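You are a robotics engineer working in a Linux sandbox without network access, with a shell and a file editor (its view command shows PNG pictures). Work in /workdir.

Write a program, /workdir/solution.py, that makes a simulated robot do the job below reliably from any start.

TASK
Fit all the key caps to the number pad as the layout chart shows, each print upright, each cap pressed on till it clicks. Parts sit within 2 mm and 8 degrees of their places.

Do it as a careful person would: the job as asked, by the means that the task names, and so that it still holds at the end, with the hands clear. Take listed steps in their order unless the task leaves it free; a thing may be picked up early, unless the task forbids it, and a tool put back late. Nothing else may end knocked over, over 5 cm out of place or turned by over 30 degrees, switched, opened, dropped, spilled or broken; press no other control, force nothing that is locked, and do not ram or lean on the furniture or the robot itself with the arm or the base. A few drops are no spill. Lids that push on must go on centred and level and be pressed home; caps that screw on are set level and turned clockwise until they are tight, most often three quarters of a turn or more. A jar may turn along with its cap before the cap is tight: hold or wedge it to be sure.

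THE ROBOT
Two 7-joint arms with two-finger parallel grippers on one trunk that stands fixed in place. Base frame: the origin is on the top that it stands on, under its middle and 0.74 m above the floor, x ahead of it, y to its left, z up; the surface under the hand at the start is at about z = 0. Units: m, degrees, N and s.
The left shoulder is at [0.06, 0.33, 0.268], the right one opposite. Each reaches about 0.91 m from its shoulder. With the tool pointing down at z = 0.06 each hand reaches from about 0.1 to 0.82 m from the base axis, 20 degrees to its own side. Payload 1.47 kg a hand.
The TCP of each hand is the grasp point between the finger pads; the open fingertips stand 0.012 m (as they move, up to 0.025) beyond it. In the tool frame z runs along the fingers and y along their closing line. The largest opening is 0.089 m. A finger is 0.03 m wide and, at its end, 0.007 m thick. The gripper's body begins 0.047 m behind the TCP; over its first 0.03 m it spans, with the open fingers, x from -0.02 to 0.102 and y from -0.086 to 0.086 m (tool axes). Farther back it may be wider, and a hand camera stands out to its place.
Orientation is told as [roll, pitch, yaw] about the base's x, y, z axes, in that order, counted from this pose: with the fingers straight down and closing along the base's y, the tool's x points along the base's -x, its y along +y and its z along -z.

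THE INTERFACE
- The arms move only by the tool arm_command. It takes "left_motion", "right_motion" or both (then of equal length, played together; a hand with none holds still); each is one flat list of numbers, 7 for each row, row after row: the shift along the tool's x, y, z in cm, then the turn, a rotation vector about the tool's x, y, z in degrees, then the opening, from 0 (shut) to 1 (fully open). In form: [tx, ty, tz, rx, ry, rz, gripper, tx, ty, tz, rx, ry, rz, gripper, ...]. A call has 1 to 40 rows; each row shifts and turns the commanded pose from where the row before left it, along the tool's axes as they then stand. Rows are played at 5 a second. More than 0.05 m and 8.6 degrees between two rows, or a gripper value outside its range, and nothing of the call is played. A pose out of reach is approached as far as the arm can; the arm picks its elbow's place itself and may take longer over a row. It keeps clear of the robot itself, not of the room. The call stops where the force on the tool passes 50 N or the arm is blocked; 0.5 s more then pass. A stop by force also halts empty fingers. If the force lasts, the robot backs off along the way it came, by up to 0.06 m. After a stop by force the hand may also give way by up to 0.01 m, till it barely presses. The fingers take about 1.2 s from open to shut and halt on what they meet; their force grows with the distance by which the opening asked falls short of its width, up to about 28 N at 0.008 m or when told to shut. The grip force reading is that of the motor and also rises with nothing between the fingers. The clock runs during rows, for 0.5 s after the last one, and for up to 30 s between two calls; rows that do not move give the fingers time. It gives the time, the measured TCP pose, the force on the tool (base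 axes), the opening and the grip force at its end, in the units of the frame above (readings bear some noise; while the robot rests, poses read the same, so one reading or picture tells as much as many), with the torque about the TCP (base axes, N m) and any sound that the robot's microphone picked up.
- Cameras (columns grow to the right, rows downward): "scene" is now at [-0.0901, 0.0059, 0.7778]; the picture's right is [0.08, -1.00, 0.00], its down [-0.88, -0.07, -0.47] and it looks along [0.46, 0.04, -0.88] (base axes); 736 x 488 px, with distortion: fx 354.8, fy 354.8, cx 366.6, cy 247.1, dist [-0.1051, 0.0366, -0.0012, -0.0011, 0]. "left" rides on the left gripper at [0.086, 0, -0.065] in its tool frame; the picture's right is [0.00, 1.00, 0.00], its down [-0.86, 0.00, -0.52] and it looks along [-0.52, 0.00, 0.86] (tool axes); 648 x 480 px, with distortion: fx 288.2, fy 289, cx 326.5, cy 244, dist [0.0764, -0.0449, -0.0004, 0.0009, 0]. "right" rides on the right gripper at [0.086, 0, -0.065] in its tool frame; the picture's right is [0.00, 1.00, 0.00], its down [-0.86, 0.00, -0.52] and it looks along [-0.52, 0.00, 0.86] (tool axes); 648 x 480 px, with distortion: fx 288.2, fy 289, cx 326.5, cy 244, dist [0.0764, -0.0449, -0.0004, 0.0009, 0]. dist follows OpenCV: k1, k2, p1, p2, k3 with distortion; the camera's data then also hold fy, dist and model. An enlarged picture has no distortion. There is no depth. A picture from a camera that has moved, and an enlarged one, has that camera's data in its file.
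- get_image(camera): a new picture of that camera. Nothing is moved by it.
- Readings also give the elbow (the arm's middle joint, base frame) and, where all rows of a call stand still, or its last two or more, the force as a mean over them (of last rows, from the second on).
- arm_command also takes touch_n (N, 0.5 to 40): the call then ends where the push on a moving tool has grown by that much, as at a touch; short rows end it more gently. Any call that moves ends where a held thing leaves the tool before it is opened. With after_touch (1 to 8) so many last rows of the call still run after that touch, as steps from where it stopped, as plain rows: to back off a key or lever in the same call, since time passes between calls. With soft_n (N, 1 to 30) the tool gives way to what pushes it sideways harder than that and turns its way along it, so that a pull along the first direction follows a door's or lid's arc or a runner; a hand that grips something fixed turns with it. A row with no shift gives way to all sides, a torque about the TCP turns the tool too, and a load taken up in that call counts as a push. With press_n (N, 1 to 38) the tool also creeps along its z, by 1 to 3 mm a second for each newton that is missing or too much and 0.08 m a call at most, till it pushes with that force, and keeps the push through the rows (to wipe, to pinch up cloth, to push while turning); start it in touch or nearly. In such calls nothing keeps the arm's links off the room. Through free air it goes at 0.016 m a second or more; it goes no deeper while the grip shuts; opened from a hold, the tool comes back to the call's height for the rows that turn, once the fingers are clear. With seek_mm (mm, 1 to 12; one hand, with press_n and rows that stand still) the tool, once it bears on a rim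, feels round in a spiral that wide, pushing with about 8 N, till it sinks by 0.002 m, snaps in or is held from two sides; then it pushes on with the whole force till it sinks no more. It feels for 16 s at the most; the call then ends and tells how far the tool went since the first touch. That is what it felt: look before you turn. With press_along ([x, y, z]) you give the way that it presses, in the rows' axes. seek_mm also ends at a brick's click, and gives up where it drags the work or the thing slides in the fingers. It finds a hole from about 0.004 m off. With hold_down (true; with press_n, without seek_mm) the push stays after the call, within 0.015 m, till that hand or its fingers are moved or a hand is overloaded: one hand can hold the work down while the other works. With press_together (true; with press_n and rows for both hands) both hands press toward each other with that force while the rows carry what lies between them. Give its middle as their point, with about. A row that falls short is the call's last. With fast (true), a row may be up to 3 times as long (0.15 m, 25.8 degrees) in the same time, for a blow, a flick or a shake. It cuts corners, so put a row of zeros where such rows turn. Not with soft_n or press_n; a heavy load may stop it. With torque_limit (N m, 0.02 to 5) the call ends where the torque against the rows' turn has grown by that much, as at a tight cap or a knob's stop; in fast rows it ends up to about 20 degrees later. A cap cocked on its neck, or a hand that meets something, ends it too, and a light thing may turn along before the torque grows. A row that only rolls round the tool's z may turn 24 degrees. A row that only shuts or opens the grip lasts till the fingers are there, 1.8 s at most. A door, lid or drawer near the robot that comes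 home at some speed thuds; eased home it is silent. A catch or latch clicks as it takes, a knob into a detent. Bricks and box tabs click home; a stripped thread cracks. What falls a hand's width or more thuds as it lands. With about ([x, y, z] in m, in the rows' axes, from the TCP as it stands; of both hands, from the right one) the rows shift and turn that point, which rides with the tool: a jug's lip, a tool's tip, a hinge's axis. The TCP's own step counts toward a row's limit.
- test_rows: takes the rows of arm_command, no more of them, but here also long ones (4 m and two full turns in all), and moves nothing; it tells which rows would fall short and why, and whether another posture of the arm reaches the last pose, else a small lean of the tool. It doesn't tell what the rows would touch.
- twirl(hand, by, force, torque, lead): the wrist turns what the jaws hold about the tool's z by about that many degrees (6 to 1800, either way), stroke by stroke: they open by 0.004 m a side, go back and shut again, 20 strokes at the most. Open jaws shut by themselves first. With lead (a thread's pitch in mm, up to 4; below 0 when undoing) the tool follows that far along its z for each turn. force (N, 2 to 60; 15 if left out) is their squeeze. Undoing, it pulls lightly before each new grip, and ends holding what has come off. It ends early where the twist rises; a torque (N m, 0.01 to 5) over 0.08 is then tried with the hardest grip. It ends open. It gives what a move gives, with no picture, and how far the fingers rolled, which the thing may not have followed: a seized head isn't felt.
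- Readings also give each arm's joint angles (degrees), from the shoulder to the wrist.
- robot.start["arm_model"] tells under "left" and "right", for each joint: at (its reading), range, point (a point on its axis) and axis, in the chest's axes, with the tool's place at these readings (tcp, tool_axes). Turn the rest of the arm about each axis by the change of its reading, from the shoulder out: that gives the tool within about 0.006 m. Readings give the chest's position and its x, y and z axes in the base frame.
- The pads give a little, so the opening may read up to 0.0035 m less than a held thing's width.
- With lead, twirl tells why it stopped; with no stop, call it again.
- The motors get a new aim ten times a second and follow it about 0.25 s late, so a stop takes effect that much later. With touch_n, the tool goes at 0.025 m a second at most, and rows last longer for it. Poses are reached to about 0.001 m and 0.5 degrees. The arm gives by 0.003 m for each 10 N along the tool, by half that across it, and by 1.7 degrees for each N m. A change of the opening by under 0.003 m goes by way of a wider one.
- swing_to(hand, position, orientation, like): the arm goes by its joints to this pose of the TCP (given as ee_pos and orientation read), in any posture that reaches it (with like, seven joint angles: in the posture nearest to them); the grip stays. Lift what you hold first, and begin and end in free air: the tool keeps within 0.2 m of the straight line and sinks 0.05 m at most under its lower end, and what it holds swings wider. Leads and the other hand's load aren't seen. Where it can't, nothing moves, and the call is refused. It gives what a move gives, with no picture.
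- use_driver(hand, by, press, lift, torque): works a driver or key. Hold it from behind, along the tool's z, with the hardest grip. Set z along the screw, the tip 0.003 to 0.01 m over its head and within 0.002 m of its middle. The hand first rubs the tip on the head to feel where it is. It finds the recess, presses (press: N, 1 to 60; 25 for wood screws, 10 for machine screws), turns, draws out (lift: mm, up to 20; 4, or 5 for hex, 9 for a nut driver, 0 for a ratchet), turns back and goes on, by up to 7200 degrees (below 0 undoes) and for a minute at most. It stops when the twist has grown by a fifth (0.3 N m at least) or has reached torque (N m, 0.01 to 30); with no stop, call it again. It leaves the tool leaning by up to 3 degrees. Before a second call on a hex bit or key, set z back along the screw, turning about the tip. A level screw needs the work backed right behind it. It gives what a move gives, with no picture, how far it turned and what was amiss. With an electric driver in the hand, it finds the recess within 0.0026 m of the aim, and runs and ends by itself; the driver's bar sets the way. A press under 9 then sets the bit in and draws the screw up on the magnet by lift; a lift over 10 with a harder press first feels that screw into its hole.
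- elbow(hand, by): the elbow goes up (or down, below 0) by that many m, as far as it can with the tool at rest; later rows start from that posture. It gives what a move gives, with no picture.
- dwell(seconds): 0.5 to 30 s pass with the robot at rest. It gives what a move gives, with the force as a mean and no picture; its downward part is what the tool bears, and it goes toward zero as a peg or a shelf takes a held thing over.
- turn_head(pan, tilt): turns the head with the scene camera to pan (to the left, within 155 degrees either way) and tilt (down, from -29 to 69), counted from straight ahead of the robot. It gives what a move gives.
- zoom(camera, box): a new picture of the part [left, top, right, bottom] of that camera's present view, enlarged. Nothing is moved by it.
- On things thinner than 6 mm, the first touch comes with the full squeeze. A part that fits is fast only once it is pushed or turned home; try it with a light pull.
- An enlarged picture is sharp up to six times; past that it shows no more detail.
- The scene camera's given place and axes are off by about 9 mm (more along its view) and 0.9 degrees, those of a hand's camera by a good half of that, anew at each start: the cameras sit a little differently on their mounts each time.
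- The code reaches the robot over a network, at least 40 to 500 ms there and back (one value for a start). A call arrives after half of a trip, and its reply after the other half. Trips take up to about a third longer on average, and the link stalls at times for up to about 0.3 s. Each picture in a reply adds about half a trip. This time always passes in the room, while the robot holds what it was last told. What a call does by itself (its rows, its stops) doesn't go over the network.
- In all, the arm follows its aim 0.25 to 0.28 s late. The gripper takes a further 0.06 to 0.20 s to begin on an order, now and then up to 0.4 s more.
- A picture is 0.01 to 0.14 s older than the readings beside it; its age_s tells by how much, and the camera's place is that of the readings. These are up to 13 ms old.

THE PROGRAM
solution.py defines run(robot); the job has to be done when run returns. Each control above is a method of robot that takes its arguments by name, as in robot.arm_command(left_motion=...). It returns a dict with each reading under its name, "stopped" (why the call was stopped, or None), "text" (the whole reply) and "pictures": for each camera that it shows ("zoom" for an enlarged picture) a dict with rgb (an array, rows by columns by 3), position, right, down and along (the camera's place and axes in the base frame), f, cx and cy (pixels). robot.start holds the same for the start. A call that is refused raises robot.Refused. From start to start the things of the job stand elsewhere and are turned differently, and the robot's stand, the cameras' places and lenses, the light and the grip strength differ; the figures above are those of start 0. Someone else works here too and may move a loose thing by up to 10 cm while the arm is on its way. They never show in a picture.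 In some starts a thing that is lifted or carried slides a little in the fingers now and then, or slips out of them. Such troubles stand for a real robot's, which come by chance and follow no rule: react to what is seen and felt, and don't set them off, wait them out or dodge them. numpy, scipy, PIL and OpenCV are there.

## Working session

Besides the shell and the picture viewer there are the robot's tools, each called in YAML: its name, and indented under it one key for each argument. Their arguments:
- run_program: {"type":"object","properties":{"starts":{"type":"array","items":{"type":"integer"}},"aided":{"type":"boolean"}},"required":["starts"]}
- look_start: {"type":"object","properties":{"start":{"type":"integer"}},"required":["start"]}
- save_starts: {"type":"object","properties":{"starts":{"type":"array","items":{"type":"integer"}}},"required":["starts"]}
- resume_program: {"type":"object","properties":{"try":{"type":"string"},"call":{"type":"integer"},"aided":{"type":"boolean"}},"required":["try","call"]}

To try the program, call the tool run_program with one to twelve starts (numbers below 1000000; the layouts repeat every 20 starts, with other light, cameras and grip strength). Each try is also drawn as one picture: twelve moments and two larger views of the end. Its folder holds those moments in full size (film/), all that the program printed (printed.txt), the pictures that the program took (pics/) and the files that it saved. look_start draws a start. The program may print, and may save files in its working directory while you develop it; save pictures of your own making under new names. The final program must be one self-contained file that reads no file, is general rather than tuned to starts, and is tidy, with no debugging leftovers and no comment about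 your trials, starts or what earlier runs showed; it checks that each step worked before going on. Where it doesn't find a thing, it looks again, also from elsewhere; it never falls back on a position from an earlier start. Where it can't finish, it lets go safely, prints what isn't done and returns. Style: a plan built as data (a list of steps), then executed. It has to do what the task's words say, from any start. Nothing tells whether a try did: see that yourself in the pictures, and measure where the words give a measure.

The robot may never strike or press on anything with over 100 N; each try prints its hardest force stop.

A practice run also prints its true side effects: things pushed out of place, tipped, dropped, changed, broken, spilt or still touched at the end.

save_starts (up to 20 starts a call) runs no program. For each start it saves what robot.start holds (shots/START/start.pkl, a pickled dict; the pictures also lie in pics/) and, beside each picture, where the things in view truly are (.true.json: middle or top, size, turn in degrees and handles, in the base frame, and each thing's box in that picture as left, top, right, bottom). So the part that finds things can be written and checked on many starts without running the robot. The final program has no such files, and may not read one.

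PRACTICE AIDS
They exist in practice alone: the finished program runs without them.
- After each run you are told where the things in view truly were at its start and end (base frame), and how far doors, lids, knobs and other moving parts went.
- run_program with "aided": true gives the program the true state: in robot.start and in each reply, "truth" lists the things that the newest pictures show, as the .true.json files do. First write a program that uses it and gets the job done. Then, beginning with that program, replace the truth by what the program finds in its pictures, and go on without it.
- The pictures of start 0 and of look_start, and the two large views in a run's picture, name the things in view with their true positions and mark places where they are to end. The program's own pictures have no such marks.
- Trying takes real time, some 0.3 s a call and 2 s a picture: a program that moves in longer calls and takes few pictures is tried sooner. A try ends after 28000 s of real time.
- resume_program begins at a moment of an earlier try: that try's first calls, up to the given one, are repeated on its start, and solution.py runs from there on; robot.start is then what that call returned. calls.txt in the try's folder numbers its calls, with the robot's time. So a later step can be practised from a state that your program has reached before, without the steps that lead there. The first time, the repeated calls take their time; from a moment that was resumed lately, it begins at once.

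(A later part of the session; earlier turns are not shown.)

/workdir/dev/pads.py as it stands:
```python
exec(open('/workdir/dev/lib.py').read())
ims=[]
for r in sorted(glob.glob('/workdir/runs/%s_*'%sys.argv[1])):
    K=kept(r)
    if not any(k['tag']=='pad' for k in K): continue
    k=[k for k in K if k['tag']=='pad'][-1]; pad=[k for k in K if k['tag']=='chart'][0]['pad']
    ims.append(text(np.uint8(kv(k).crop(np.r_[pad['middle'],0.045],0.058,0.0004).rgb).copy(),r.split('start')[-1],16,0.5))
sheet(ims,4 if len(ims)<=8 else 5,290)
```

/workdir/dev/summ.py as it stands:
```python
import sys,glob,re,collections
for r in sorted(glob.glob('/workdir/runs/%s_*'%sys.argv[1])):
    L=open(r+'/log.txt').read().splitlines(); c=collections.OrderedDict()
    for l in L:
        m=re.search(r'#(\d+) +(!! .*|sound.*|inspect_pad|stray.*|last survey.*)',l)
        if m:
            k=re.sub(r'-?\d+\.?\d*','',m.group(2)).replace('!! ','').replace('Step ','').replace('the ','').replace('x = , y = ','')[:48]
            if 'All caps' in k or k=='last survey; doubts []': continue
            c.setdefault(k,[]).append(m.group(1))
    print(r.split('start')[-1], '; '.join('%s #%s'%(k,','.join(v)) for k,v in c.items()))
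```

run_program:
  starts: [418,422,424,425,426,427,429,430,431,432,433,434]

```text
start 418: the program ran to its end; ended at 648 s after 491 calls; force stops 0; side effects: none; picture: runs/026_start418/film.png
truly, at the start (base frame, m): key cap middle [0.325, 0.136, 0.02], turned -63.0 degrees; key cap middle [0.316, -0.043, 0.02], turned 119.0 degrees; key cap middle [0.366, 0.163, 0.02], turned -150.0 degrees; key cap middle [0.215, 0.308, 0.02], turned -1.0 degrees; key cap middle [0.48, -0.11, 0.02], turned -78.0 degrees; key cap middle [0.28, 0.351, 0.02], turned -41.0 degrees; key cap middle [0.267, -0.02, 0.02], turned 82.0 degrees; key cap middle [0.171, 0.096, 0.016], turned 80.0 degrees; key cap middle [0.466, 0.044, 0.02], turned -147.0 degrees; key cap middle [0.401, 0.217, 0.02], turned 67.0 degrees; key cap middle [0.216, 0.005, 0.02], turned 87.0 degrees; key cap middle [0.423, 0.37, 0.02], turned -166.0 degrees; key cap middle [0.221, 0.091, 0.02], turned 157.0 degrees; key cap middle [0.339, -0.205, 0.02], turned -34.0 degrees; key cap middle [0.208, -0.236, 0.02], turned -56.0 degrees; key cap middle [0.286, -0.273, 0.02], turned 141.0 degrees
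truly, at the end (base frame, m): key cap middle [0.384, 0.078, 0.042], turned -89.0 degrees; key cap middle [0.384, 0.059, 0.042], turned -90.0 degrees; key cap middle [0.384, 0.04, 0.042], turned -90.0 degrees; key cap middle [0.384, 0.021, 0.042], turned -89.0 degrees; key cap middle [0.365, 0.078, 0.042], turned -90.0 degrees; key cap middle [0.365, 0.059, 0.042], turned -90.0 degrees; key cap middle [0.365, 0.04, 0.042], turned -90.0 degrees; key cap middle [0.355, 0.021, 0.042], turned -90.0 degrees; key cap middle [0.346, 0.078, 0.042], turned -90.0 degrees; key cap middle [0.346, 0.059, 0.042], turned -90.0 degrees; key cap middle [0.346, 0.04, 0.042], turned -90.0 degrees; key cap middle [0.327, 0.078, 0.042], turned -90.0 degrees; key cap middle [0.327, 0.059, 0.042], turned -87.0 degrees; key cap middle [0.327, 0.04, 0.042], turned -92.0 degrees; key cap middle [0.317, 0.021, 0.042], turned -90.0 degrees; key cap middle [0.308, 0.069, 0.042], turned -90.0 degrees
All caps are fitted and pressed home.

start 422: the program ran to its end; ended at 914 s after 609 calls; force stops 1, the hardest at 57 N; side effects: none; picture: runs/026_start422/film.png
truly, at the start (base frame, m): key cap middle [0.199, 0.156, 0.02], turned 42.0 degrees; key cap middle [0.393, 0.269, 0.02], turned 86.0 degrees; key cap middle [0.468, -0.004, 0.02], turned 67.0 degrees; key cap middle [0.352, 0.231, 0.02], turned 119.0 degrees; key cap middle [0.443, -0.258, 0.02], turned -112.0 degrees; key cap middle [0.485, 0.309, 0.02], turned 54.0 degrees; key cap middle [0.44, -0.136, 0.02], turned -101.0 degrees; key cap middle [0.262, 0.178, 0.02], turned -1.0 degrees; key cap middle [0.501, -0.174, 0.02], turned -120.0 degrees; key cap middle [0.206, -0.155, 0.02], turned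 -32.0 degrees; key cap middle [0.428, 0.288, 0.02], turned -105.0 degrees; key cap middle [0.461, 0.366, 0.02], turned -125.0 degrees; key cap middle [0.239, 0.045, 0.02], turned -30.0 degrees; key cap middle [0.271, -0.266, 0.02], turned -45.0 degrees; key cap middle [0.492, 0.092, 0.02], turned 69.0 degrees; key cap middle [0.192, -0.003, 0.02], turned 67.0 degrees
truly, at the end (base frame, m): key cap middle [0.383, 0.079, 0.042], turned -90.0 degrees; key cap middle [0.383, 0.06, 0.042], turned -89.0 degrees; key cap middle [0.383, 0.041, 0.042], turned -87.0 degrees; key cap middle [0.383, 0.021, 0.042], turned -90.0 degrees; key cap middle [0.364, 0.079, 0.043], turned -90.0 degrees; key cap middle [0.364, 0.059, 0.043], turned -90.0 degrees; key cap middle [0.364, 0.04, 0.043], turned -90.0 degrees; key cap middle [0.355, 0.022, 0.042], turned -90.0 degrees; key cap middle [0.345, 0.079, 0.042], turned -91.0 degrees; key cap middle [0.345, 0.06, 0.042], turned -90.0 degrees; key cap middle [0.345, 0.041, 0.042], turned -87.0 degrees; key cap middle [0.326, 0.079, 0.043], turned -89.0 degrees; key cap middle [0.326, 0.06, 0.042], turned -91.0 degrees; key cap middle [0.326, 0.041, 0.042], turned -92.0 degrees; key cap middle [0.317, 0.022, 0.042], turned -90.0 degrees; key cap middle [0.307, 0.069, 0.042], turned -91.0 degrees
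All caps are fitted and pressed home.

start 424: the program ran to its end; ended at 878 s after 638 calls; force stops 0; side effects: none; picture: runs/026_start424/film.png
truly, at the start (base frame, m): key cap middle [0.461, 0.28, 0.02], turned -36.0 degrees; key cap middle [0.436, 0.328, 0.02], turned 82.0 degrees; key cap middle [0.224, 0.308, 0.02], turned -5.0 degrees; key cap middle [0.401, 0.288, 0.02], turned -129.0 degrees; key cap middle [0.413, -0.156, 0.02], turned 97.0 degrees; key cap middle [0.272, 0.249, 0.02], turned 36.0 degrees; key cap middle [0.232, -0.01, 0.02], turned -51.0 degrees; key cap middle [0.148, 0.236, 0.006], turned -15.0 degrees; key cap middle [0.22, -0.064, 0.02], turned 34.0 degrees; key cap middle [0.493, 0.208, 0.02], turned 87.0 degrees; key cap middle [0.403, 0.394, 0.006], turned -64.0 degrees; key cap middle [0.243, 0.052, 0.02], turned -76.0 degrees; key cap middle [0.47, -0.023, 0.02], turned -124.0 degrees; key cap middle [0.294, -0.262, 0.02], turned -81.0 degrees; key cap middle [0.384, -0.308, 0.006], turned -100.0 degrees; key cap middle [0.451, -0.2, 0.02], turned -30.0 degrees
truly, at the end (base frame, m): key cap middle [0.384, 0.079, 0.042], turned -89.0 degrees; key cap middle [0.384, 0.06, 0.042], turned -89.0 degrees; key cap middle [0.384, 0.041, 0.042], turned -91.0 degrees; key cap middle [0.384, 0.022, 0.042], turned -90.0 degrees; key cap middle [0.365, 0.079, 0.042], turned -87.0 degrees; key cap middle [0.365, 0.06, 0.042], turned -90.0 degrees; key cap middle [0.365, 0.041, 0.042], turned -89.0 degrees; key cap middle [0.355, 0.022, 0.042], turned -90.0 degrees; key cap middle [0.346, 0.079, 0.042], turned -90.0 degrees; key cap middle [0.346, 0.06, 0.042], turned -90.0 degrees; key cap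 middle [0.346, 0.041, 0.042], turned -91.0 degrees; key cap middle [0.327, 0.079, 0.042], turned -90.0 degrees; key cap middle [0.327, 0.06, 0.042], turned -88.0 degrees; key cap middle [0.327, 0.041, 0.042], turned -90.0 degrees; key cap middle [0.317, 0.022, 0.042], turned -90.0 degrees; key cap middle [0.308, 0.069, 0.042], turned -90.0 degrees
All caps are fitted and pressed home.

start 425: the program ran to its end; ended at 685 s after 551 calls; force stops 0; side effects: none; picture: runs/026_start425/film.png
truly, at the start (base frame, m): key cap middle [0.217, 0.273, 0.02], turned -9.0 degrees; key cap middle [0.196, -0.03, 0.02], turned 162.0 degrees; key cap middle [0.248, -0.1, 0.02], turned -31.0 degrees; key cap middle [0.392, 0.125, 0.02], turned 172.0 degrees; key cap middle [0.424, -0.208, 0.02], turned -76.0 degrees; key cap middle [0.409, 0.225, 0.02], turned -105.0 degrees; key cap middle [0.491, -0.18, 0.02], turned 47.0 degrees; key cap middle [0.327, 0.192, 0.02], turned -162.0 degrees; key cap middle [0.485, -0.328, 0.02], turned 45.0 degrees; key cap middle [0.491, 0.12, 0.02], turned 42.0 degrees; key cap middle [0.495, 0.203, 0.02], turned 158.0 degrees; key cap middle [0.261, 0.1, 0.02], turned -79.0 degrees; key cap middle [0.189, 0.038, 0.02], turned -159.0 degrees; key cap middle [0.439, -0.029, 0.02], turned -136.0 degrees; key cap middle [0.382, -0.182, 0.02], turned 137.0 degrees; key cap middle [0.382, -0.253, 0.02], turned -48.0 degrees
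truly, at the end (base frame, m): key cap middle [0.384, -0.021, 0.042], turned -90.0 degrees; key cap middle [0.384, -0.04, 0.042], turned -90.0 degrees; key cap middle [0.384, -0.06, 0.042], turned -89.0 degrees; key cap middle [0.384, -0.079, 0.042], turned -90.0 degrees; key cap middle [0.365, -0.021, 0.042], turned -90.0 degrees; key cap middle [0.365, -0.04, 0.042], turned -90.0 degrees; key cap middle [0.365, -0.06, 0.042], turned -88.0 degrees; key cap middle [0.355, -0.079, 0.042], turned -89.0 degrees; key cap middle [0.346, -0.021, 0.042], turned -89.0 degrees; key cap middle [0.346, -0.04, 0.042], turned -90.0 degrees; key cap middle [0.346, -0.06, 0.042], turned -90.0 degrees; key cap middle [0.327, -0.021, 0.042], turned -90.0 degrees; key cap middle [0.327, -0.04, 0.042], turned -92.0 degrees; key cap middle [0.327, -0.06, 0.042], turned -91.0 degrees; key cap middle [0.317, -0.079, 0.042], turned -91.0 degrees; key cap middle [0.308, -0.031, 0.042], turned -90.0 degrees
All caps are fitted and pressed home.

start 426: the program ran to its end; ended at 889 s after 533 calls; force stops 0; side effects: none; picture: runs/026_start426/film.png
truly, at the start (base frame, m): key cap middle [0.205, 0.188, 0.02], turned -9.0 degrees; key cap middle [0.302, 0.325, 0.02], turned -117.0 degrees; key cap middle [0.222, 0.022, 0.02], turned 121.0 degrees; key cap middle [0.25, 0.23, 0.02], turned 54.0 degrees; key cap middle [0.382, -0.255, 0.02], turned -35.0 degrees; key cap middle [0.483, 0.331, 0.02], turned -79.0 degrees; key cap middle [0.389, -0.158, 0.02], turned -82.0 degrees; key cap middle [0.278, -0.104, 0.02], turned -67.0 degrees; key cap middle [0.21, -0.162, 0.02], turned 3.0 degrees; key cap middle [0.221, -0.039, 0.02], turned -75.0 degrees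; key cap middle [0.449, -0.004, 0.02], turned 160.0 degrees; key cap middle [0.213, 0.084, 0.02], turned 149.0 degrees; key cap middle [0.182, -0.016, 0.02], turned 76.0 degrees; key cap middle [0.181, 0.137, 0.02], turned -145.0 degrees; key cap middle [0.303, -0.315, 0.006], turned 100.0 degrees; key cap middle [0.188, -0.247, 0.02], turned -26.0 degrees
truly, at the end (base frame, m): key cap middle [0.384, 0.079, 0.042], turned -91.0 degrees; key cap middle [0.384, 0.06, 0.042], turned -90.0 degrees; key cap middle [0.384, 0.041, 0.042], turned -90.0 degrees; key cap middle [0.384, 0.022, 0.042], turned -90.0 degrees; key cap middle [0.365, 0.079, 0.042], turned -90.0 degrees; key cap middle [0.365, 0.06, 0.042], turned -90.0 degrees; key cap middle [0.365, 0.041, 0.042], turned -90.0 degrees; key cap middle [0.355, 0.022, 0.042], turned -90.0 degrees; key cap middle [0.346, 0.079, 0.042], turned -91.0 degrees; key cap middle [0.346, 0.06, 0.042], turned -90.0 degrees; key cap middle [0.346, 0.041, 0.042], turned -90.0 degrees; key cap middle [0.327, 0.079, 0.043], turned -90.0 degrees; key cap middle [0.327, 0.06, 0.042], turned -90.0 degrees; key cap middle [0.327, 0.041, 0.042], turned -90.0 degrees; key cap middle [0.317, 0.022, 0.042], turned -88.0 degrees; key cap middle [0.308, 0.069, 0.043], turned -87.0 degrees
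All caps are fitted and pressed home.

start 427: the program ran to its end; ended at 780 s after 588 calls; force stops 0; side effects: none; picture: runs/026_start427/film.png
truly, at the start (base frame, m): key cap middle [0.473, 0.079, 0.02], turned -147.0 degrees; key cap middle [0.166, -0.055, 0.006], turned -136.0 degrees; key cap middle [0.314, 0.166, 0.02], turned -105.0 degrees; key cap middle [0.372, 0.022, 0.02], turned -95.0 degrees; key cap middle [0.492, -0.248, 0.02], turned -86.0 degrees; key cap middle [0.151, 0.083, 0.006], turned 85.0 degrees; key cap middle [0.262, -0.368, 0.02], turned -104.0 degrees; key cap middle [0.426, -0.141, 0.02], turned 70.0 degrees; key cap middle [0.438, -0.296, 0.02], turned -150.0 degrees; key cap middle [0.364, 0.239, 0.02], turned -100.0 degrees; key cap middle [0.292, 0.248, 0.02], turned 133.0 degrees; key cap middle [0.406, 0.158, 0.02], turned 100.0 degrees; key cap middle [0.366, 0.092, 0.02], turned 45.0 degrees; key cap middle [0.299, -0.33, 0.02], turned -96.0 degrees; key cap middle [0.469, -0.369, 0.02], turned 132.0 degrees; key cap middle [0.395, -0.394, 0.014], turned -90.0 degrees
truly, at the end (base frame, m): key cap middle [0.384, -0.022, 0.042], turned -90.0 degrees; key cap middle [0.384, -0.041, 0.042], turned -90.0 degrees; key cap middle [0.384, -0.06, 0.042], turned -90.0 degrees; key cap middle [0.384, -0.079, 0.042], turned -90.0 degrees; key cap middle [0.365, -0.022, 0.042], turned -90.0 degrees; key cap middle [0.365, -0.041, 0.042], turned -90.0 degrees; key cap middle [0.365, -0.06, 0.042], turned -90.0 degrees; key cap middle [0.355, -0.079, 0.042], turned -90.0 degrees; key cap middle [0.346, -0.022, 0.042], turned -90.0 degrees; key cap middle [0.346, -0.041, 0.042], turned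 -89.0 degrees; key cap middle [0.346, -0.06, 0.042], turned -91.0 degrees; key cap middle [0.327, -0.022, 0.042], turned -89.0 degrees; key cap middle [0.327, -0.041, 0.042], turned -90.0 degrees; key cap middle [0.327, -0.06, 0.042], turned -91.0 degrees; key cap middle [0.317, -0.079, 0.042], turned -90.0 degrees; key cap middle [0.308, -0.031, 0.042], turned -90.0 degrees
All caps are fitted and pressed home.

start 429: the program ran to its end; ended at 671 s after 500 calls; force stops 0; side effects: none; picture: runs/026_start429/film.png
truly, at the start (base frame, m): key cap middle [0.202, 0.038, 0.02], turned 149.0 degrees; key cap middle [0.376, 0.248, 0.02], turned -12.0 degrees; key cap middle [0.232, -0.127, 0.02], turned 46.0 degrees; key cap middle [0.454, 0.014, 0.02], turned -24.0 degrees; key cap middle [0.224, -0.339, 0.02], turned 48.0 degrees; key cap middle [0.502, -0.107, 0.02], turned -98.0 degrees; key cap middle [0.409, -0.189, 0.02], turned 8.0 degrees; key cap middle [0.203, 0.179, 0.02], turned -150.0 degrees; key cap middle [0.438, -0.048, 0.02], turned 47.0 degrees; key cap middle [0.198, -0.028, 0.02], turned -159.0 degrees; key cap middle [0.446, -0.098, 0.02], turned 3.0 degrees; key cap middle [0.313, 0.092, 0.02], turned -8.0 degrees; key cap middle [0.228, 0.082, 0.02], turned 59.0 degrees; key cap middle [0.337, 0.058, 0.02], turned -104.0 degrees; key cap middle [0.336, -0.282, 0.02], turned -142.0 degrees; key cap middle [0.249, -0.295, 0.02], turned -45.0 degrees
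truly, at the end (base frame, m): key cap middle [0.384, -0.022, 0.043], turned -90.0 degrees; key cap middle [0.384, -0.041, 0.042], turned -90.0 degrees; key cap middle [0.384, -0.06, 0.042], turned -90.0 degrees; key cap middle [0.384, -0.079, 0.042], turned -90.0 degrees; key cap middle [0.365, -0.022, 0.042], turned -89.0 degrees; key cap middle [0.365, -0.041, 0.042], turned -90.0 degrees; key cap middle [0.365, -0.06, 0.042], turned -90.0 degrees; key cap middle [0.355, -0.079, 0.042], turned -90.0 degrees; key cap middle [0.346, -0.022, 0.042], turned -88.0 degrees; key cap middle [0.346, -0.041, 0.042], turned -90.0 degrees; key cap middle [0.346, -0.06, 0.042], turned -90.0 degrees; key cap middle [0.327, -0.022, 0.042], turned -90.0 degrees; key cap middle [0.327, -0.041, 0.042], turned -90.0 degrees; key cap middle [0.327, -0.06, 0.042], turned -90.0 degrees; key cap middle [0.317, -0.079, 0.042], turned -90.0 degrees; key cap middle [0.308, -0.031, 0.042], turned -91.0 degrees
All caps are fitted and pressed home.

start 430: the program ran to its end; ended at 893 s after 613 calls; force stops 0; side effects: none; picture: runs/026_start430/film.png
truly, at the start (base frame, m): key cap middle [0.191, 0.21, 0.02], turned 135.0 degrees; key cap middle [0.41, -0.131, 0.02], turned -89.0 degrees; key cap middle [0.471, 0.081, 0.02], turned -83.0 degrees; key cap middle [0.441, 0.122, 0.02], turned 5.0 degrees; key cap middle [0.196, -0.307, 0.02], turned 46.0 degrees; key cap middle [0.374, 0.244, 0.02], turned 169.0 degrees; key cap middle [0.181, -0.198, 0.02], turned -23.0 degrees; key cap middle [0.471, 0.235, 0.02], turned 148.0 degrees; key cap middle [0.378, -0.398, 0.008], turned 88.0 degrees; key cap middle [0.203, 0.079, 0.02], turned -157.0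 degrees; key cap middle [0.501, 0.122, 0.02], turned 89.0 degrees; key cap middle [0.201, 0.245, 0.02], turned -92.0 degrees; key cap middle [0.232, -0.243, 0.02], turned -92.0 degrees; key cap middle [0.218, -0.209, 0.02], turned 132.0 degrees; key cap middle [0.414, -0.405, 0.008], turned -92.0 degrees; key cap middle [0.466, -0.045, 0.02], turned -95.0 degrees
truly, at the end (base frame, m): key cap middle [0.384, -0.022, 0.042], turned -92.0 degrees; key cap middle [0.384, -0.041, 0.042], turned -90.0 degrees; key cap middle [0.384, -0.06, 0.042], turned -90.0 degrees; key cap middle [0.384, -0.079, 0.042], turned -90.0 degrees; key cap middle [0.365, -0.022, 0.042], turned -90.0 degrees; key cap middle [0.365, -0.041, 0.042], turned -90.0 degrees; key cap middle [0.365, -0.06, 0.042], turned -91.0 degrees; key cap middle [0.355, -0.079, 0.042], turned -90.0 degrees; key cap middle [0.346, -0.022, 0.042], turned -91.0 degrees; key cap middle [0.346, -0.041, 0.042], turned -90.0 degrees; key cap middle [0.346, -0.06, 0.042], turned -90.0 degrees; key cap middle [0.327, -0.022, 0.042], turned -90.0 degrees; key cap middle [0.327, -0.041, 0.042], turned -89.0 degrees; key cap middle [0.327, -0.06, 0.042], turned -90.0 degrees; key cap middle [0.317, -0.079, 0.042], turned -94.0 degrees; key cap middle [0.308, -0.031, 0.042], turned -92.0 degrees
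All caps are fitted and pressed home.

start 431: the program ran to its end; ended at 879 s after 648 calls; force stops 0; side effects: none; picture: runs/026_start431/film.png
truly, at the start (base frame, m): key cap middle [0.181, 0.207, 0.02], turned 33.0 degrees; key cap middle [0.248, 0.006, 0.02], turned 86.0 degrees; key cap middle [0.2, 0.168, 0.02], turned -82.0 degrees; key cap middle [0.461, 0.145, 0.02], turned 126.0 degrees; key cap middle [0.248, -0.344, 0.006], turned 166.0 degrees; key cap middle [0.229, 0.292, 0.02], turned -150.0 degrees; key cap middle [0.231, -0.253, 0.02], turned 115.0 degrees; key cap middle [0.439, 0.219, 0.02], turned -116.0 degrees; key cap middle [0.474, -0.272, 0.02], turned -26.0 degrees; key cap middle [0.356, 0.256, 0.02], turned 10.0 degrees; key cap middle [0.298, 0.125, 0.02], turned 163.0 degrees; key cap middle [0.387, 0.166, 0.02], turned 178.0 degrees; key cap middle [0.191, 0.02, 0.02], turned -49.0 degrees; key cap middle [0.353, 0.113, 0.02], turned 84.0 degrees; key cap middle [0.332, -0.311, 0.02], turned -100.0 degrees; key cap middle [0.392, -0.205, 0.02], turned 6.0 degrees
truly, at the end (base frame, m): key cap middle [0.384, 0.028, 0.042], turned -90.0 degrees; key cap middle [0.384, 0.009, 0.042], turned -90.0 degrees; key cap middle [0.384, -0.01, 0.042], turned -90.0 degrees; key cap middle [0.384, -0.029, 0.042], turned -90.0 degrees; key cap middle [0.365, 0.028, 0.043], turned -90.0 degrees; key cap middle [0.365, 0.009, 0.042], turned -90.0 degrees; key cap middle [0.365, -0.01, 0.042], turned -91.0 degrees; key cap middle [0.355, -0.029, 0.042], turned -90.0 degrees; key cap middle [0.346, 0.028, 0.042], turned -91.0 degrees; key cap middle [0.346, 0.009, 0.042], turned -91.0 degrees; key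 cap middle [0.346, -0.01, 0.043], turned -90.0 degrees; key cap middle [0.327, 0.028, 0.042], turned -90.0 degrees; key cap middle [0.327, 0.009, 0.042], turned -90.0 degrees; key cap middle [0.326, -0.01, 0.042], turned -90.0 degrees; key cap middle [0.317, -0.029, 0.042], turned -89.0 degrees; key cap middle [0.308, 0.019, 0.042], turned -90.0 degrees
All caps are fitted and pressed home.

start 432: the program ran to its end; ended at 936 s after 713 calls; force stops 0; side effects: none; picture: runs/026_start432/film.png
truly, at the start (base frame, m): key cap middle [0.389, -0.062, 0.02], turned -111.0 degrees; key cap middle [0.273, 0.074, 0.02], turned 16.0 degrees; key cap middle [0.186, 0.053, 0.02], turned -132.0 degrees; key cap middle [0.39, 0.034, 0.02], turned 179.0 degrees; key cap middle [0.413, -0.109, 0.02], turned 1.0 degrees; key cap middle [0.132, 0.239, 0.02], turned -53.0 degrees; key cap middle [0.394, -0.173, 0.02], turned 107.0 degrees; key cap middle [0.389, 0.26, 0.02], turned -164.0 degrees; key cap middle [0.453, -0.218, 0.02], turned -159.0 degrees; key cap middle [0.343, 0.309, 0.02], turned -38.0 degrees; key cap middle [0.112, 0.158, 0.008], turned 179.0 degrees; key cap middle [0.176, 0.256, 0.02], turned 3.0 degrees; key cap middle [0.22, -0.297, 0.02], turned -148.0 degrees; key cap middle [0.345, -0.24, 0.02], turned 169.0 degrees; key cap middle [0.203, -0.345, 0.014], turned 130.0 degrees; key cap middle [0.338, 0.091, 0.02], turned -38.0 degrees
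truly, at the end (base frame, m): key cap middle [0.334, 0.028, 0.042], turned -90.0 degrees; key cap middle [0.334, 0.009, 0.042], turned -90.0 degrees; key cap middle [0.334, -0.01, 0.042], turned -90.0 degrees; key cap middle [0.334, -0.029, 0.042], turned -90.0 degrees; key cap middle [0.315, 0.028, 0.042], turned -89.0 degrees; key cap middle [0.315, 0.009, 0.042], turned -93.0 degrees; key cap middle [0.315, -0.01, 0.042], turned -89.0 degrees; key cap middle [0.305, -0.029, 0.042], turned -90.0 degrees; key cap middle [0.296, 0.028, 0.042], turned -90.0 degrees; key cap middle [0.296, 0.009, 0.042], turned -90.0 degrees; key cap middle [0.296, -0.01, 0.042], turned -89.0 degrees; key cap middle [0.277, 0.028, 0.042], turned -91.0 degrees; key cap middle [0.277, 0.009, 0.042], turned -90.0 degrees; key cap middle [0.277, -0.01, 0.042], turned -89.0 degrees; key cap middle [0.267, -0.029, 0.042], turned -90.0 degrees; key cap middle [0.258, 0.019, 0.042], turned -90.0 degrees
All caps are fitted and pressed home.

start 433: the program ran to its end; ended at 759 s after 499 calls; force stops 0; side effects: none; picture: runs/026_start433/film.png
truly, at the start (base frame, m): key cap middle [0.249, 0.236, 0.02], turned 74.0 degrees; key cap middle [0.452, 0.268, 0.02], turned -136.0 degrees; key cap middle [0.379, 0.028, 0.02], turned 49.0 degrees; key cap middle [0.49, 0.12, 0.02], turned 97.0 degrees; key cap middle [0.161, -0.218, 0.008], turned -135.0 degrees; key cap middle [0.182, -0.061, 0.02], turned 130.0 degrees; key cap middle [0.347, -0.122, 0.02], turned 131.0 degrees; key cap middle [0.252, 0.295, 0.006], turned -77.0 degrees; key cap middle [0.462, -0.374, 0.02], turned -169.0 degrees; key cap middle [0.453, -0.214, 0.02], turned 59.0 degrees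; key cap middle [0.492, 0.18, 0.02], turned 175.0 degrees; key cap middle [0.244, -0.01, 0.02], turned -99.0 degrees; key cap middle [0.213, 0.064, 0.02], turned -100.0 degrees; key cap middle [0.227, -0.188, 0.02], turned 100.0 degrees; key cap middle [0.483, 0.003, 0.02], turned 43.0 degrees; key cap middle [0.367, -0.216, 0.02], turned -16.0 degrees
truly, at the end (base frame, m): key cap middle [0.384, -0.022, 0.042], turned -90.0 degrees; key cap middle [0.384, -0.041, 0.042], turned -89.0 degrees; key cap middle [0.384, -0.06, 0.042], turned -89.0 degrees; key cap middle [0.384, -0.079, 0.042], turned -90.0 degrees; key cap middle [0.365, -0.022, 0.042], turned -90.0 degrees; key cap middle [0.365, -0.041, 0.042], turned -90.0 degrees; key cap middle [0.365, -0.06, 0.043], turned -90.0 degrees; key cap middle [0.355, -0.079, 0.042], turned -90.0 degrees; key cap middle [0.346, -0.022, 0.042], turned -89.0 degrees; key cap middle [0.346, -0.041, 0.042], turned -93.0 degrees; key cap middle [0.346, -0.06, 0.042], turned -91.0 degrees; key cap middle [0.327, -0.022, 0.042], turned -90.0 degrees; key cap middle [0.327, -0.041, 0.042], turned -90.0 degrees; key cap middle [0.327, -0.06, 0.042], turned -90.0 degrees; key cap middle [0.317, -0.079, 0.042], turned -90.0 degrees; key cap middle [0.308, -0.031, 0.042], turned -87.0 degrees
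All caps are fitted and pressed home.

start 434: the program ran to its end; ended at 810 s after 616 calls; force stops 0; side effects: none; picture: runs/026_start434/film.png
truly, at the start (base frame, m): key cap middle [0.258, 0.033, 0.02], turned 109.0 degrees; key cap middle [0.4, 0.351, 0.008], turned -82.0 degrees; key cap middle [0.354, 0.318, 0.02], turned -120.0 degrees; key cap middle [0.387, 0.26, 0.02], turned 53.0 degrees; key cap middle [0.194, -0.116, 0.02], turned -112.0 degrees; key cap middle [0.213, 0.364, 0.006], turned 138.0 degrees; key cap middle [0.234, -0.168, 0.02], turned -72.0 degrees; key cap middle [0.403, -0.09, 0.02], turned -47.0 degrees; key cap middle [0.211, -0.243, 0.02], turned 21.0 degrees; key cap middle [0.207, -0.012, 0.02], turned 23.0 degrees; key cap middle [0.484, 0.152, 0.02], turned 41.0 degrees; key cap middle [0.167, 0.096, 0.006], turned -122.0 degrees; key cap middle [0.156, -0.191, 0.008], turned -27.0 degrees; key cap middle [0.369, -0.347, 0.008], turned -136.0 degrees; key cap middle [0.321, -0.299, 0.02], turned -176.0 degrees; key cap middle [0.26, -0.303, 0.02], turned -116.0 degrees
truly, at the end (base frame, m): key cap middle [0.383, 0.028, 0.042], turned -90.0 degrees; key cap middle [0.383, 0.009, 0.042], turned -90.0 degrees; key cap middle [0.383, -0.01, 0.042], turned -90.0 degrees; key cap middle [0.383, -0.029, 0.042], turned -90.0 degrees; key cap middle [0.364, 0.028, 0.042], turned -90.0 degrees; key cap middle [0.364, 0.009, 0.042], turned -90.0 degrees; key cap middle [0.364, -0.01, 0.042], turned -90.0 degrees; key cap middle [0.355, -0.029, 0.042], turned -91.0 degrees; key cap middle [0.345, 0.028, 0.042], turned -90.0 degrees; key cap middle [0.345, 0.009, 0.042], turned -90.0 degrees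; key cap middle [0.345, -0.01, 0.042], turned -90.0 degrees; key cap middle [0.326, 0.029, 0.042], turned -90.0 degrees; key cap middle [0.326, 0.009, 0.042], turned -90.0 degrees; key cap middle [0.326, -0.01, 0.042], turned -90.0 degrees; key cap middle [0.317, -0.029, 0.042], turned -90.0 degrees; key cap middle [0.307, 0.019, 0.042], turned -90.0 degrees
All caps are fitted and pressed home.
```

```bash
cd /workdir && python dev/summ.py 026 | cut -c1-420; python dev/pads.py 026; n=$(grep -n "arm stopped" runs/026_start422/trace.txt | head -1 | cut -d: -f1); sed -n $((n-22)),$((n+22))p runs/026_start422/trace.txt | cut -c1-200
```

```text
418 carry: cap slipped out of fingers. #357
422 carry: cap slipped out of fingers. #278; let_go: cap slipped out of fingers. #279; put_down: cap slipped out of fingers. #303; inspect: no cap lies at  now. #321; pick: fingers shut to  mm, not on cap's  mm. #381
424 check_seat: cap doesn't sit square on key in row #503; inspect_pad #518; stray (array([,  ,  ]), , ) #524
425 carry: cap slipped out of fingers. #127; carry: cap has moved in fingers. #498,515
426 pick: fingers shut to  mm, not on cap's  mm. #95; carry: cap has moved in fingers. #363
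427 inspect: no cap lies at  now. #73,76,147,150; pick: fingers shut to  mm, not on cap's  mm. #85
429 pick: fingers shut to  mm, not on cap's  mm. #73; carry: cap has moved in fingers. #145
430 pick: fingers shut to  mm, not on cap's  mm. #95; carry: right arm stopped: out of reach. #343; put_down: there is no free place for cap. #403
431 sound heard: thud #305,558; carry: cap slipped out of fingers. #305,558; pick: fingers shut to  mm, not on cap's  mm. #340; inspect: left hand can't look at . #366; park: left hand is not where it was sent. #368; let_go: left arm stopped: out of reach. #369,371,373; park: it found no way there; nothing moved. #370,372; inspect: no cap lies at  now. #391
432 inspect: left hand can't look at . #242; carry: cap has moved in fingers. #257,367; check_seat: cap doesn't sit square on key in row #318; inspect_pad #333,412; stray (array([,   ,  ]), , ) #339; stray (array([ ,  ,   ]), , ) #418; inspect_pad: no loose cap can be made out on pad #418
433 
434 inspect: no cap lies at  now. #187; inspect: right hand can't look at . #536sed: invalid option -- '2'
Usage: sed [OPTION]... {script-only-if-no-other-script} [input-file]...

  -n, --quiet, --silent
                 suppress automatic printing of pattern space
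      --debug
                 annotate program execution
  -e script, --expression=script
                 add the script to the commands to be executed
  -f script-file, --file=script-file
                 add the contents of script-file to the commands to be executed
  --follow-symlinks
                 follow symlinks when processing in place
  -i[SUFFIX], --in-place[=SUFFIX]
                 edit files in place (makes backup if SUFFIX supplied)
  -l N, --line-length=N
                 specify the desired line-wrap length for the 'l' command
  --posix
                 disable all GNU extensions.
  -E, -r, --regexp-extended
                 use extended regular expressions in the script
                 (for portability use POSIX -E).
  -s, --separate
                 consider files as separate rather than as a single,
                 continuous long stream.
      --sandbox
                 operate in sandbox mode (disable e/r/w commands).
  -u, --unbuffered
                 load minimal amounts of data from the input files and flush
                 the output buffers more often
  -z, --null-data
                 separate lines by NUL characters
      --help     display this help and exit
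      --version  output version information and exit

If no -e, --expression, -f, or --file option is given, then the first
non-option argument is taken as the sed script to interpret.  All
remaining arguments are names of input files; if no input files are
specified, then the standard input is read.

GNU sed home page: <https://www.gnu.org/software/sed/>.
General help using GNU software: <https://www.gnu.org/gethelp/>.
```

View /workdir/v/a.png

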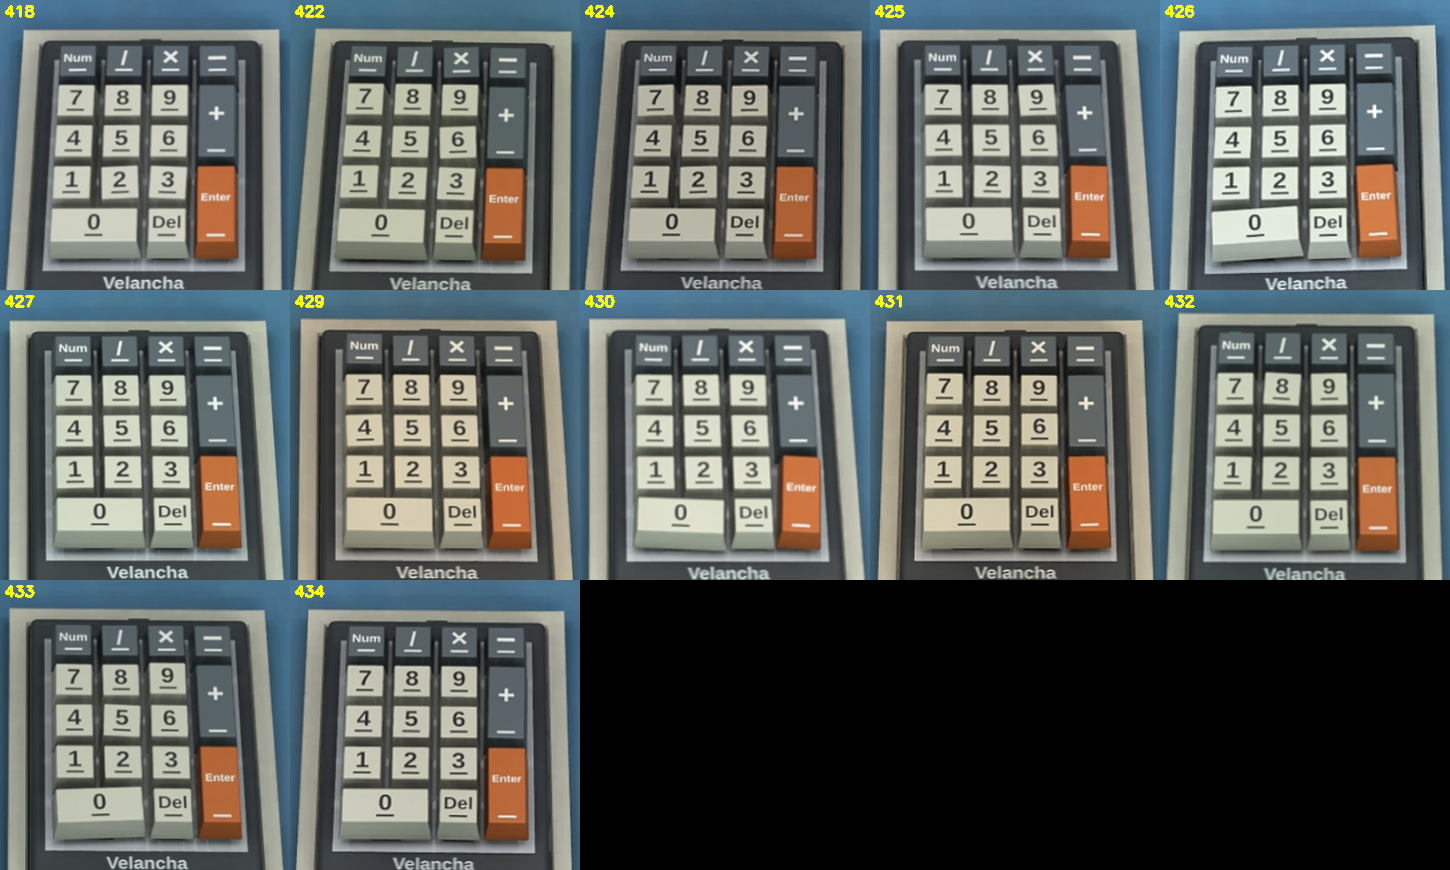

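```bash
cd /workdir && grep -n "stopped in" runs/026_start422/trace.txt | grep -v "left the tool" | awk '{ if ($0 !~ /changed by as/) print }' | cut -c1-300 | head; echo; awk 'match($0,/F \[[^]]*\]/){s=substr($0,RSTART+3,RLENGTH-4); split(s,a,","); if (a[1]^2+a[2]^2+a[3]^2>30) print NR": "substr($0,1,200)}' runs/026_start422/trace.txt | head; grep -n -i "force" runs/026_start422/calls.txt | grep -v "as much as" | cut -c1-250 | head -5; head -3 runs/026_start422/calls.txt | cut -c1-200
```

```text
1 3.0 s swing_to
2 5.7 s swing_to
3 7.0 s turn_head
```

```bash
cd /workdir && n=$(grep -n "can't look at" runs/026_start431/trace.txt | head -1 | cut -d: -f1); sed -n $((n-8)),$((n+30))p runs/026_start431/trace.txt | cut -c1-250; echo; n=$(grep -n "arm stopped" runs/026_start430/trace.txt | head -1 | cut -d: -f1); sed -n $((n-8)),$((n+4))p runs/026_start430/trace.txt | cut -c1-330
```

```text
  first [ 203.61 -375.87    5.92] tilt 0 score 0.80 key 4 0.98/0.59 others []
  test left hand would fall short: row 20, 21, 24 (row 20: the arm would meet the other arm; short by 0.007 m and 6.0 degrees; no clear posture reaches the l
  test left hand would fall short: row 15, 16, 17, 18 (row 15: the arm would meet the other arm; short by 0.004 m and 3.0 degrees; another posture of the arm
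  test left hand would fall short: row 16, 17, 18, 20, 22, 23, 24, 25, 26, 27, 28, 29, 30 (row 16: the arm is stretched; short by 0.003 m and 4.0 degrees; an
  test left hand would fall short: row 19 (row 19: the arm is stretched; short by 0.005 m and 5.0 degrees; another posture of the arm reaches the last pose)
  test left hand would fall short: row 15, 16, 18, 19, 20, 21, 22 (row 15: the arm is stretched; short by 0.005 m and 4.0 degrees; another posture of the arm
  test left hand would fall short: row 16, 17, 18, 19, 20, 21, 22, 23, 24, 25, 26, 27, 28, 29, 30, 31 (row 16: the arm is stretched; short by 0.002 m and 3.0
  test left hand would fall short: row 18, 19, 20, 21, 22, 23, 24 (row 18: the arm would meet the other arm; short by 0.0 m and 8.0 degrees; another posture 
!! Step inspect: the left hand can't look at x = 0.204, y = -0.376.
l 488.8 [ 307.1 -302.5  226.7] e [ -2.4  11.9 -13.3] [0.5, -2.7, 76.7] F [2.0, 3.8, -13.9] w 0.0889 j [ 64  62  24  23 -23  99 -30]  
!! Step park: the left hand is not where it was sent.
l 490.0 [ 307.1 -302.6  226.5] e [  0.1   1.3 -30.2] [0.3, -2.8, 76.6] F [1.7, 2.4, -14.0] w 0.0889 j [ 64  62  24  23 -23  99 -30]  ['left hand out of reach, approached as far as the arm can: row 3 (row 3: the arm is stretch']
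!! Step let_go: the left arm stopped: out of reach.
!! Step park: it found no way there; nothing moved.
l 491.4 [ 305.6 -300.5  229.1] e [ -1.3   3.6 -27.4] [0.4, -3.2, 76.6] F [2.3, 2.1, -16.4] w 0.0889 j [ 64  61  24  24 -22 100 -30]  ['left hand out of reach, approached as far as the arm can: row 3 (row 3: the arm is stretch']
!! Step let_go: the left arm stopped: out of reach.
!! Step park: it found no way there; nothing moved.
l 492.8 [ 305.  -299.6  230.4] e [ -0.4   2.6 -28.7] [0.4, -3.3, 76.5] F [1.7, 4.9, -16.8] w 0.0889 j [ 64  60  22  25 -20  99 -30]  ['left hand out of reach, approached as far as the arm can: row 3 (row 3: the arm is stretch']
!! Step let_go: the left arm stopped: out of reach.
l 495.9 [330.  439.8 299.6] e [ 0.  -0.2 -0.4] [0.1, 0.1, 120.0] F [0.5, -0.9, -0.3] w 0.0889 j [ 38 -54 -39 136 -30  91 -48]  
states/survey_374.pkl
pad watch [0. 0.] 0.0 0.97
survey 10 fitted; doubts [] loose [1.15 1.12 1.06 1.06 0.97 0.84 0.63 0.27 0.2  0.09]
states/inspect_388.pkl
inspect left [367.17  60.87  22.03] tilt 98 score 0.27 again 0
l 508.5 [367.6  61.8 105.5] e [0.4 0.9 0.5] [0.1, -0.1, 0.1] F [0.0, 0.2, 0.3] w 0.0889 j [ 129  -13  -88  139  -20   43 -124]  
!! Step inspect: no cap lies at x = 0.367, y = 0.061 now.
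l 510.2 [364.5  62.  239. ] e [-2.9  0.6 -1. ] [-0.2, -0.3, 0.1] F [0.0, -0.4, -0.4] w 0.0889 j [ 108  -27  -58  128  -25   69 -118]  
l 512.5 [329.4 439.9 300.5] e [-0.6 -0.1  0.5] [-0.1, 0.0, 120.2] F [-0.7, -0.3, 0.4] w 0.0889 j [ 37 -53 -39 136 -30  91 -48]  
states/inspect_394.pkl
inspect right [ 391.24 -205.46   19.92] tilt 0 score 1.12 again 0
r 515.1 [ 390.3 -204.1  105.4] e [-0.9  1.4  0.4] [0.0, -0.1, -174.9] F [-0.2, -0.2, -0.1] w 0.0885 j [ 46 -11 -25 150  -7  40  21]  
  first [ 391.64 -205.27   19.84] tilt 0 score 1.28 key 15 0.99/0.26 others []
  grasp cost -10.0 yaw -174 pitch 0 [ 0.    0.   27.74] 25 None key 15
r 517.8 [ 390.9 -205.3   79.3] e [-0.7 -0.   1.7] [0.1, 0.0, -174.3] F [0.1, 0.0, 0.1] w 0.025 j [ 46  -7 -26 152  -5  35  19]  
r 519.7 [ 391.8 -205.4   48.1] e [ 0.2 -0.1  0.5] [0.1, 0.0, -174.3] F [1.0, 0.3, 0.9] w 0.025 j [ 46  -1 -26 153  -1  28  15]  
r 521.2 [ 391.8 -205.5   47.7] e [ 0.1 -0.2 -0.2] [0.1, -0.1, -174.3] F [-0.5, 0.2, 0.1] w 0.0151 j [ 46   0 -26 153  -1  28  15]  
r 522.2 [ 392.9 -204.8   85.4] e [ 1.3  0.5 -0.2] [0.1, 0.0, -174.3] F [-0.8, 0.1, 0.3] w 0.0151 j [ 45  -8 -25 151  -6  36  19]  
states/carry_402.pkl

  first [191.07 210.13  19.95] tilt 0 score 0.87 key 0 0.87/0.41 others [1.12]
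  grasp cost -8.8 yaw -46 pitch 0 [ 0.    0.   27.73] 25 None key 0
r 525.2 [191.  209.4  76.9] e [-0.1 -0.7 -0.8] [0.1, -0.2, -45.4] F [-0.8, 0.5, -0.2] w 0.0247 j [ 93  28 -18 107  11  47 -66]  
r 527.2 [190.8 210.1  47.3] e [-0.3 -0.  -0.4] [0.1, -0.2, -45.4] F [0.4, 1.2, -0.3] w 0.0247 j [ 92  31 -17 108  12  43 -66]  
r 529.0 [190.7 209.9  47.4] e [-0.2 -0.2 -0. ] [-0.2, 0.1, -45.4] F [0.2, 0.5, 0.5] w 0.0151 j [ 91  31 -16 107  13  43 -67]  
r 530.2 [190.7 209.8  86. ] e [-0.4 -0.3  0.3] [-0.1, -0.1, -45.8] F [-0.2, 0.9, 0.6] w 0.0151 j [ 94  27 -19 106  12  48 -66]  
states/carry_342.pkl
r 531.2 [190.7 210.8  95.3] e [-192.4  232.5   -9.7] [-0.1, -0.1, -45.7] F [-0.3, 0.5, 0.2] w 0.0151 j [ 94  27 -19 106  11  50 -65]  ['right hand out of reach, approached as far as the arm can: row 1 (row 1: the arm would mee']
!! Step carry: the right arm stopped: out of reach.
states/put_down_343.pkl
  test right hand would fall short: row 1 (row 1: the arm would meet the other arm; short by 0.009 m and 0.0 degrees; another posture of the arm reaches the 
  test right hand would fall short: row 1 (row 1: the arm would meet the other arm; short by 0.009 m and 0.0 degrees; another posture of the arm reaches the 
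  test right hand would fall short: row 1 (row 1: the arm would meet the other arm; short by 0.009 m and 0.0 degrees; another posture of the arm reaches the 
```

```bash
cd /workdir && n=$(grep -n "let_go: the cap slipped" runs/026_start422/trace.txt | head -1 | cut -d: -f1); sed -n $((n-10)),$((n+34))p runs/026_start422/trace.txt | cut -c1-230; grep -o "stopped in row.*" runs/026_start422/trace.txt | sed 's/[0-9]\+//g' | cut -c1-110 | sort | uniq -c; cat runs/026_start422/printed.txt | tail -5 | cut -c1-300; grep -v "arm_command$\|zoom$\|test_rows$\|swing_to$" runs/026_start422/calls.txt | head
```

```text
  first [460.87 366.32  19.88] tilt 0 score 1.02 key 11 0.99/0.57 others []
  grasp cost -8.8 yaw -215 pitch 0 [ 0.    0.   27.69] 25 None key 11
l 401.9 [460.9 365.6  76.9] e [ 0.  -0.7 -0.7] [-0.3, -0.1, 144.9] F [0.8, -0.6, 0.0] w 0.0248 j [ 36   3 -41 142   3  35 -42]  
l 404.1 [460.7 365.1  47.3] e [-0.2 -1.2 -0.3] [-0.1, 0.0, 144.8] F [-0.3, -1.2, 0.2] w 0.0248 j [ 38  10 -42 143  13  30 -50]  
l 405.8 [460.6 365.5  47.3] e [-0.2 -0.1 -0.1] [-0.1, 0.0, 144.8] F [0.3, 0.4, 0.7] w 0.0153 j [ 38  10 -42 143  13  30 -50]  
l 407.1 [460.2 368.2  86. ] e [-0.7  1.9  0.4] [0.0, 0.0, 144.8] F [0.1, 0.2, 0.2] w 0.0153 j [ 40   2 -45 142   2  37 -42]  
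states/carry_277.pkl
l 409.8 [326.8  78.1 105.2] e [ 0.7 -0.4  0.2] [0.1, 0.1, 179.9] F [-0.5, -0.3, 0.0] w 0.0 j [ 52  -8  -9 148  -2  40  45]  
!! Step carry: the cap slipped out of the fingers.
l 410.8 [326.8  79.1 105.3] e [  0.1   0.9 -29.9] [0.1, 0.1, 179.9] F [0.2, 0.1, -0.5] w 0.0 j [ 52  -8  -9 148  -2  40  45] stopped in row 1 (left hand): the held thing left the tool; the commanded pose is now the measured one ['
!! Step let_go: the cap slipped out of the fingers.
l 412.9 [344.4 231.2  79. ] e [ 0.5  0.6 -1. ] [0.1, 0.1, -156.3] F [0.0, -0.5, -0.6] w 0.0 j [ 35 -17 -18 162  -9  35  50]  
l 415.3 [344.3 230.9  79. ] e [ 0.1 -0.  -0.4] [0.1, 0.2, -156.3] F [-0.7, -0.1, 0.3] w 0.0887 j [ 35 -17 -18 162  -9  35  50]  
l 417.4 [344.  231.3 239.7] e [-0.3  0.4 -0.3] [0.1, -0.3, -156.3] F [0.7, 0.4, -0.6] w 0.0887 j [ 35 -35 -14 146  -8  69  51]  
l 420.3 [329.6 440.1 300.4] e [-0.4  0.1  0.4] [0.1, 0.2, 119.8] F [0.3, 0.5, 0.6] w 0.0887 j [ 38 -54 -39 135 -30  91 -48]  
states/survey_285.pkl
pad watch [0. 0.] 0.0 0.98
survey 8 fitted; doubts [] loose [1.04 0.99 0.93 0.92 0.89 0.88 0.82 0.78 0.76 0.34 0.16 0.06]
states/inspect_293.pkl
inspect left [345.98 115.47  19.95] tilt 0 score 0.93 again 0
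l 432.5 [347.4 116.4 104.1] e [ 1.4  0.9 -0.9] [0.1, -0.4, 84.7] F [0.4, -0.1, 0.1] w 0.0887 j [ 77 -12 -41 149 -12  41 -49]  
  first [346.09 115.44  19.93] tilt 0 score 0.65 key 11 0.99/0.57 others []
  grasp cost 1.1 yaw 85 pitch 0 [ 9.    0.   25.26] 25 0 key 11
l 435.9 [347.5 124.2  75.2] e [ 0.6 -0.2  0. ] [0.1, 0.0, 85.0] F [0.4, -0.2, 0.0] w 0.0243 j [ 77  -7 -43 152  -9  34 -53]  
l 437.9 [346.1 124.3  45.1] e [-0.8 -0.1 -0.1] [0.1, 0.0, 85.0] F [-0.5, -0.4, -0.2] w 0.0243 j [ 79   0 -43 153   0  27 -59]  
l 439.4 [346.1 124.3  45.2] e [-0.3 -0.   0.1] [0.0, 0.0, 85.0] F [-0.9, 0.1, -0.1] w 0.0157 j [ 79   0 -43 153   0  27 -59]  
l 440.6 [348.6 124.5  83. ] e [ 1.7  0.1 -0.2] [0.0, 0.0, 85.0] F [0.7, -0.4, -0.2] w 0.0157 j [ 76  -9 -42 152 -10  36 -52]  
states/put_down_301.pkl
l 442.3 [350.8 139.7 104.4] e [ -9.4 -74.5  -0.6] [-0.2, 0.2, 87.1] F [0.2, -1.4, 0.4] w 0.0 j [ 75 -16 -43 152 -16  41 -47] stopped in row 3 (left hand): the held thing left the tool; the commanded pose is now the measured one ['
!! Step put_down: the cap slipped out of the fingers.
l 444.1 [350.6 140.4 135.3] e [-0.1  0.6  0.9] [-0.3, 0.2, 87.2] F [0.0, 0.5, 1.1] w 0.0 j [ 73 -21 -40 150 -18  48 -46]  
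l 445.9 [342.6 230.4  79.4] e [-1.3 -0.2 -0.6] [-0.1, 0.1, 101.3] F [0.0, -0.4, -0.4] w 0.0 j [ 62 -23 -47 161 -28  38 -39]  
l 448.2 [342.6 230.2  79.3] e [-0.5 -0.3 -0.3] [-0.2, 0.1, 101.2] F [0.1, -0.2, 0.3] w 0.0888 j [ 62 -23 -47 161 -28  38 -39]  
l 450.3 [342.9 230.4 239.1] e [ 0.1  0.1 -0.9] [0.0, -0.2, 101.2] F [-0.2, -1.5, -0.3] w 0.0888 j [ 59 -42 -32 145 -22  73 -38]  
l 451.6 [329.7 440.8 300.1] e [-0.3  0.8  0.1] [0.0, 0.3, 120.0] F [-0.2, 0.0, 0.1] w 0.0888 j [ 38 -54 -39 135 -30  91 -49]  
states/survey_310.pkl
pad watch [0. 0.] 0.0 0.97
survey 8 fitted; doubts [] loose [1.05 1.03 0.99 0.91 0.89 0.88 0.83 0.77 0.76 0.25 0.15 0.06]
states/inspect_318.pkl
inspect left [366.52 114.81  19.95] tilt 0 score 0.25 again 0
l 465.4 [364.9 113.6 103.6] e [-1.6 -1.2 -1.4] [0.5, -0.2, -0.3] F [0.2, -0.5, 0.3] w 0.0888 j [ 113  -27  -78  144  -37   48 -117]  
!! Step inspect: no cap lies at x = 0.367, y = 0.115 now.
l 468.1 [366.8 113.8 239.3] e [ 1.3 -0.3 -0.7] [-0.1, 0.3, -0.4] F [-0.1, -0.5, -0.2] w 0.0888 j [ 102  -37  -56  132  -31   74 -118]  
l 470.4 [329.8 439.8 299.9] e [-0.2 -0.2 -0.1] [0.1, 0.1, 120.1] F [-0.5, 0.4, -0.2] w 0.0888 j [ 37 -53 -39 136 -30  91 -49]  
states/inspect_324.pkl
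      2 stopped in row  (left hand): the force on the tool changed by as much as was asked; the commanded pose now l 
      7 stopped in row  (left hand): the force on the tool changed by as much as was asked; the commanded pose now l [
      9 stopped in row  (left hand): the force on the tool changed by as much as was asked; the commanded pose now li 
      2 stopped in row  (left hand): the held thing left the tool; the commanded pose is now the measured one ['stoppe
      5 stopped in row  (right hand): the force on the tool changed by as much as was asked; the commanded pose now  
      7 stopped in row  (right hand): the force on the tool changed by as much as was asked; the commanded pose now  [
      9 stopped in row  (right hand): the force on the tool changed by as much as was asked; the commanded pose now l 
All caps are fitted and pressed home.
3 7.0 s turn_head
```

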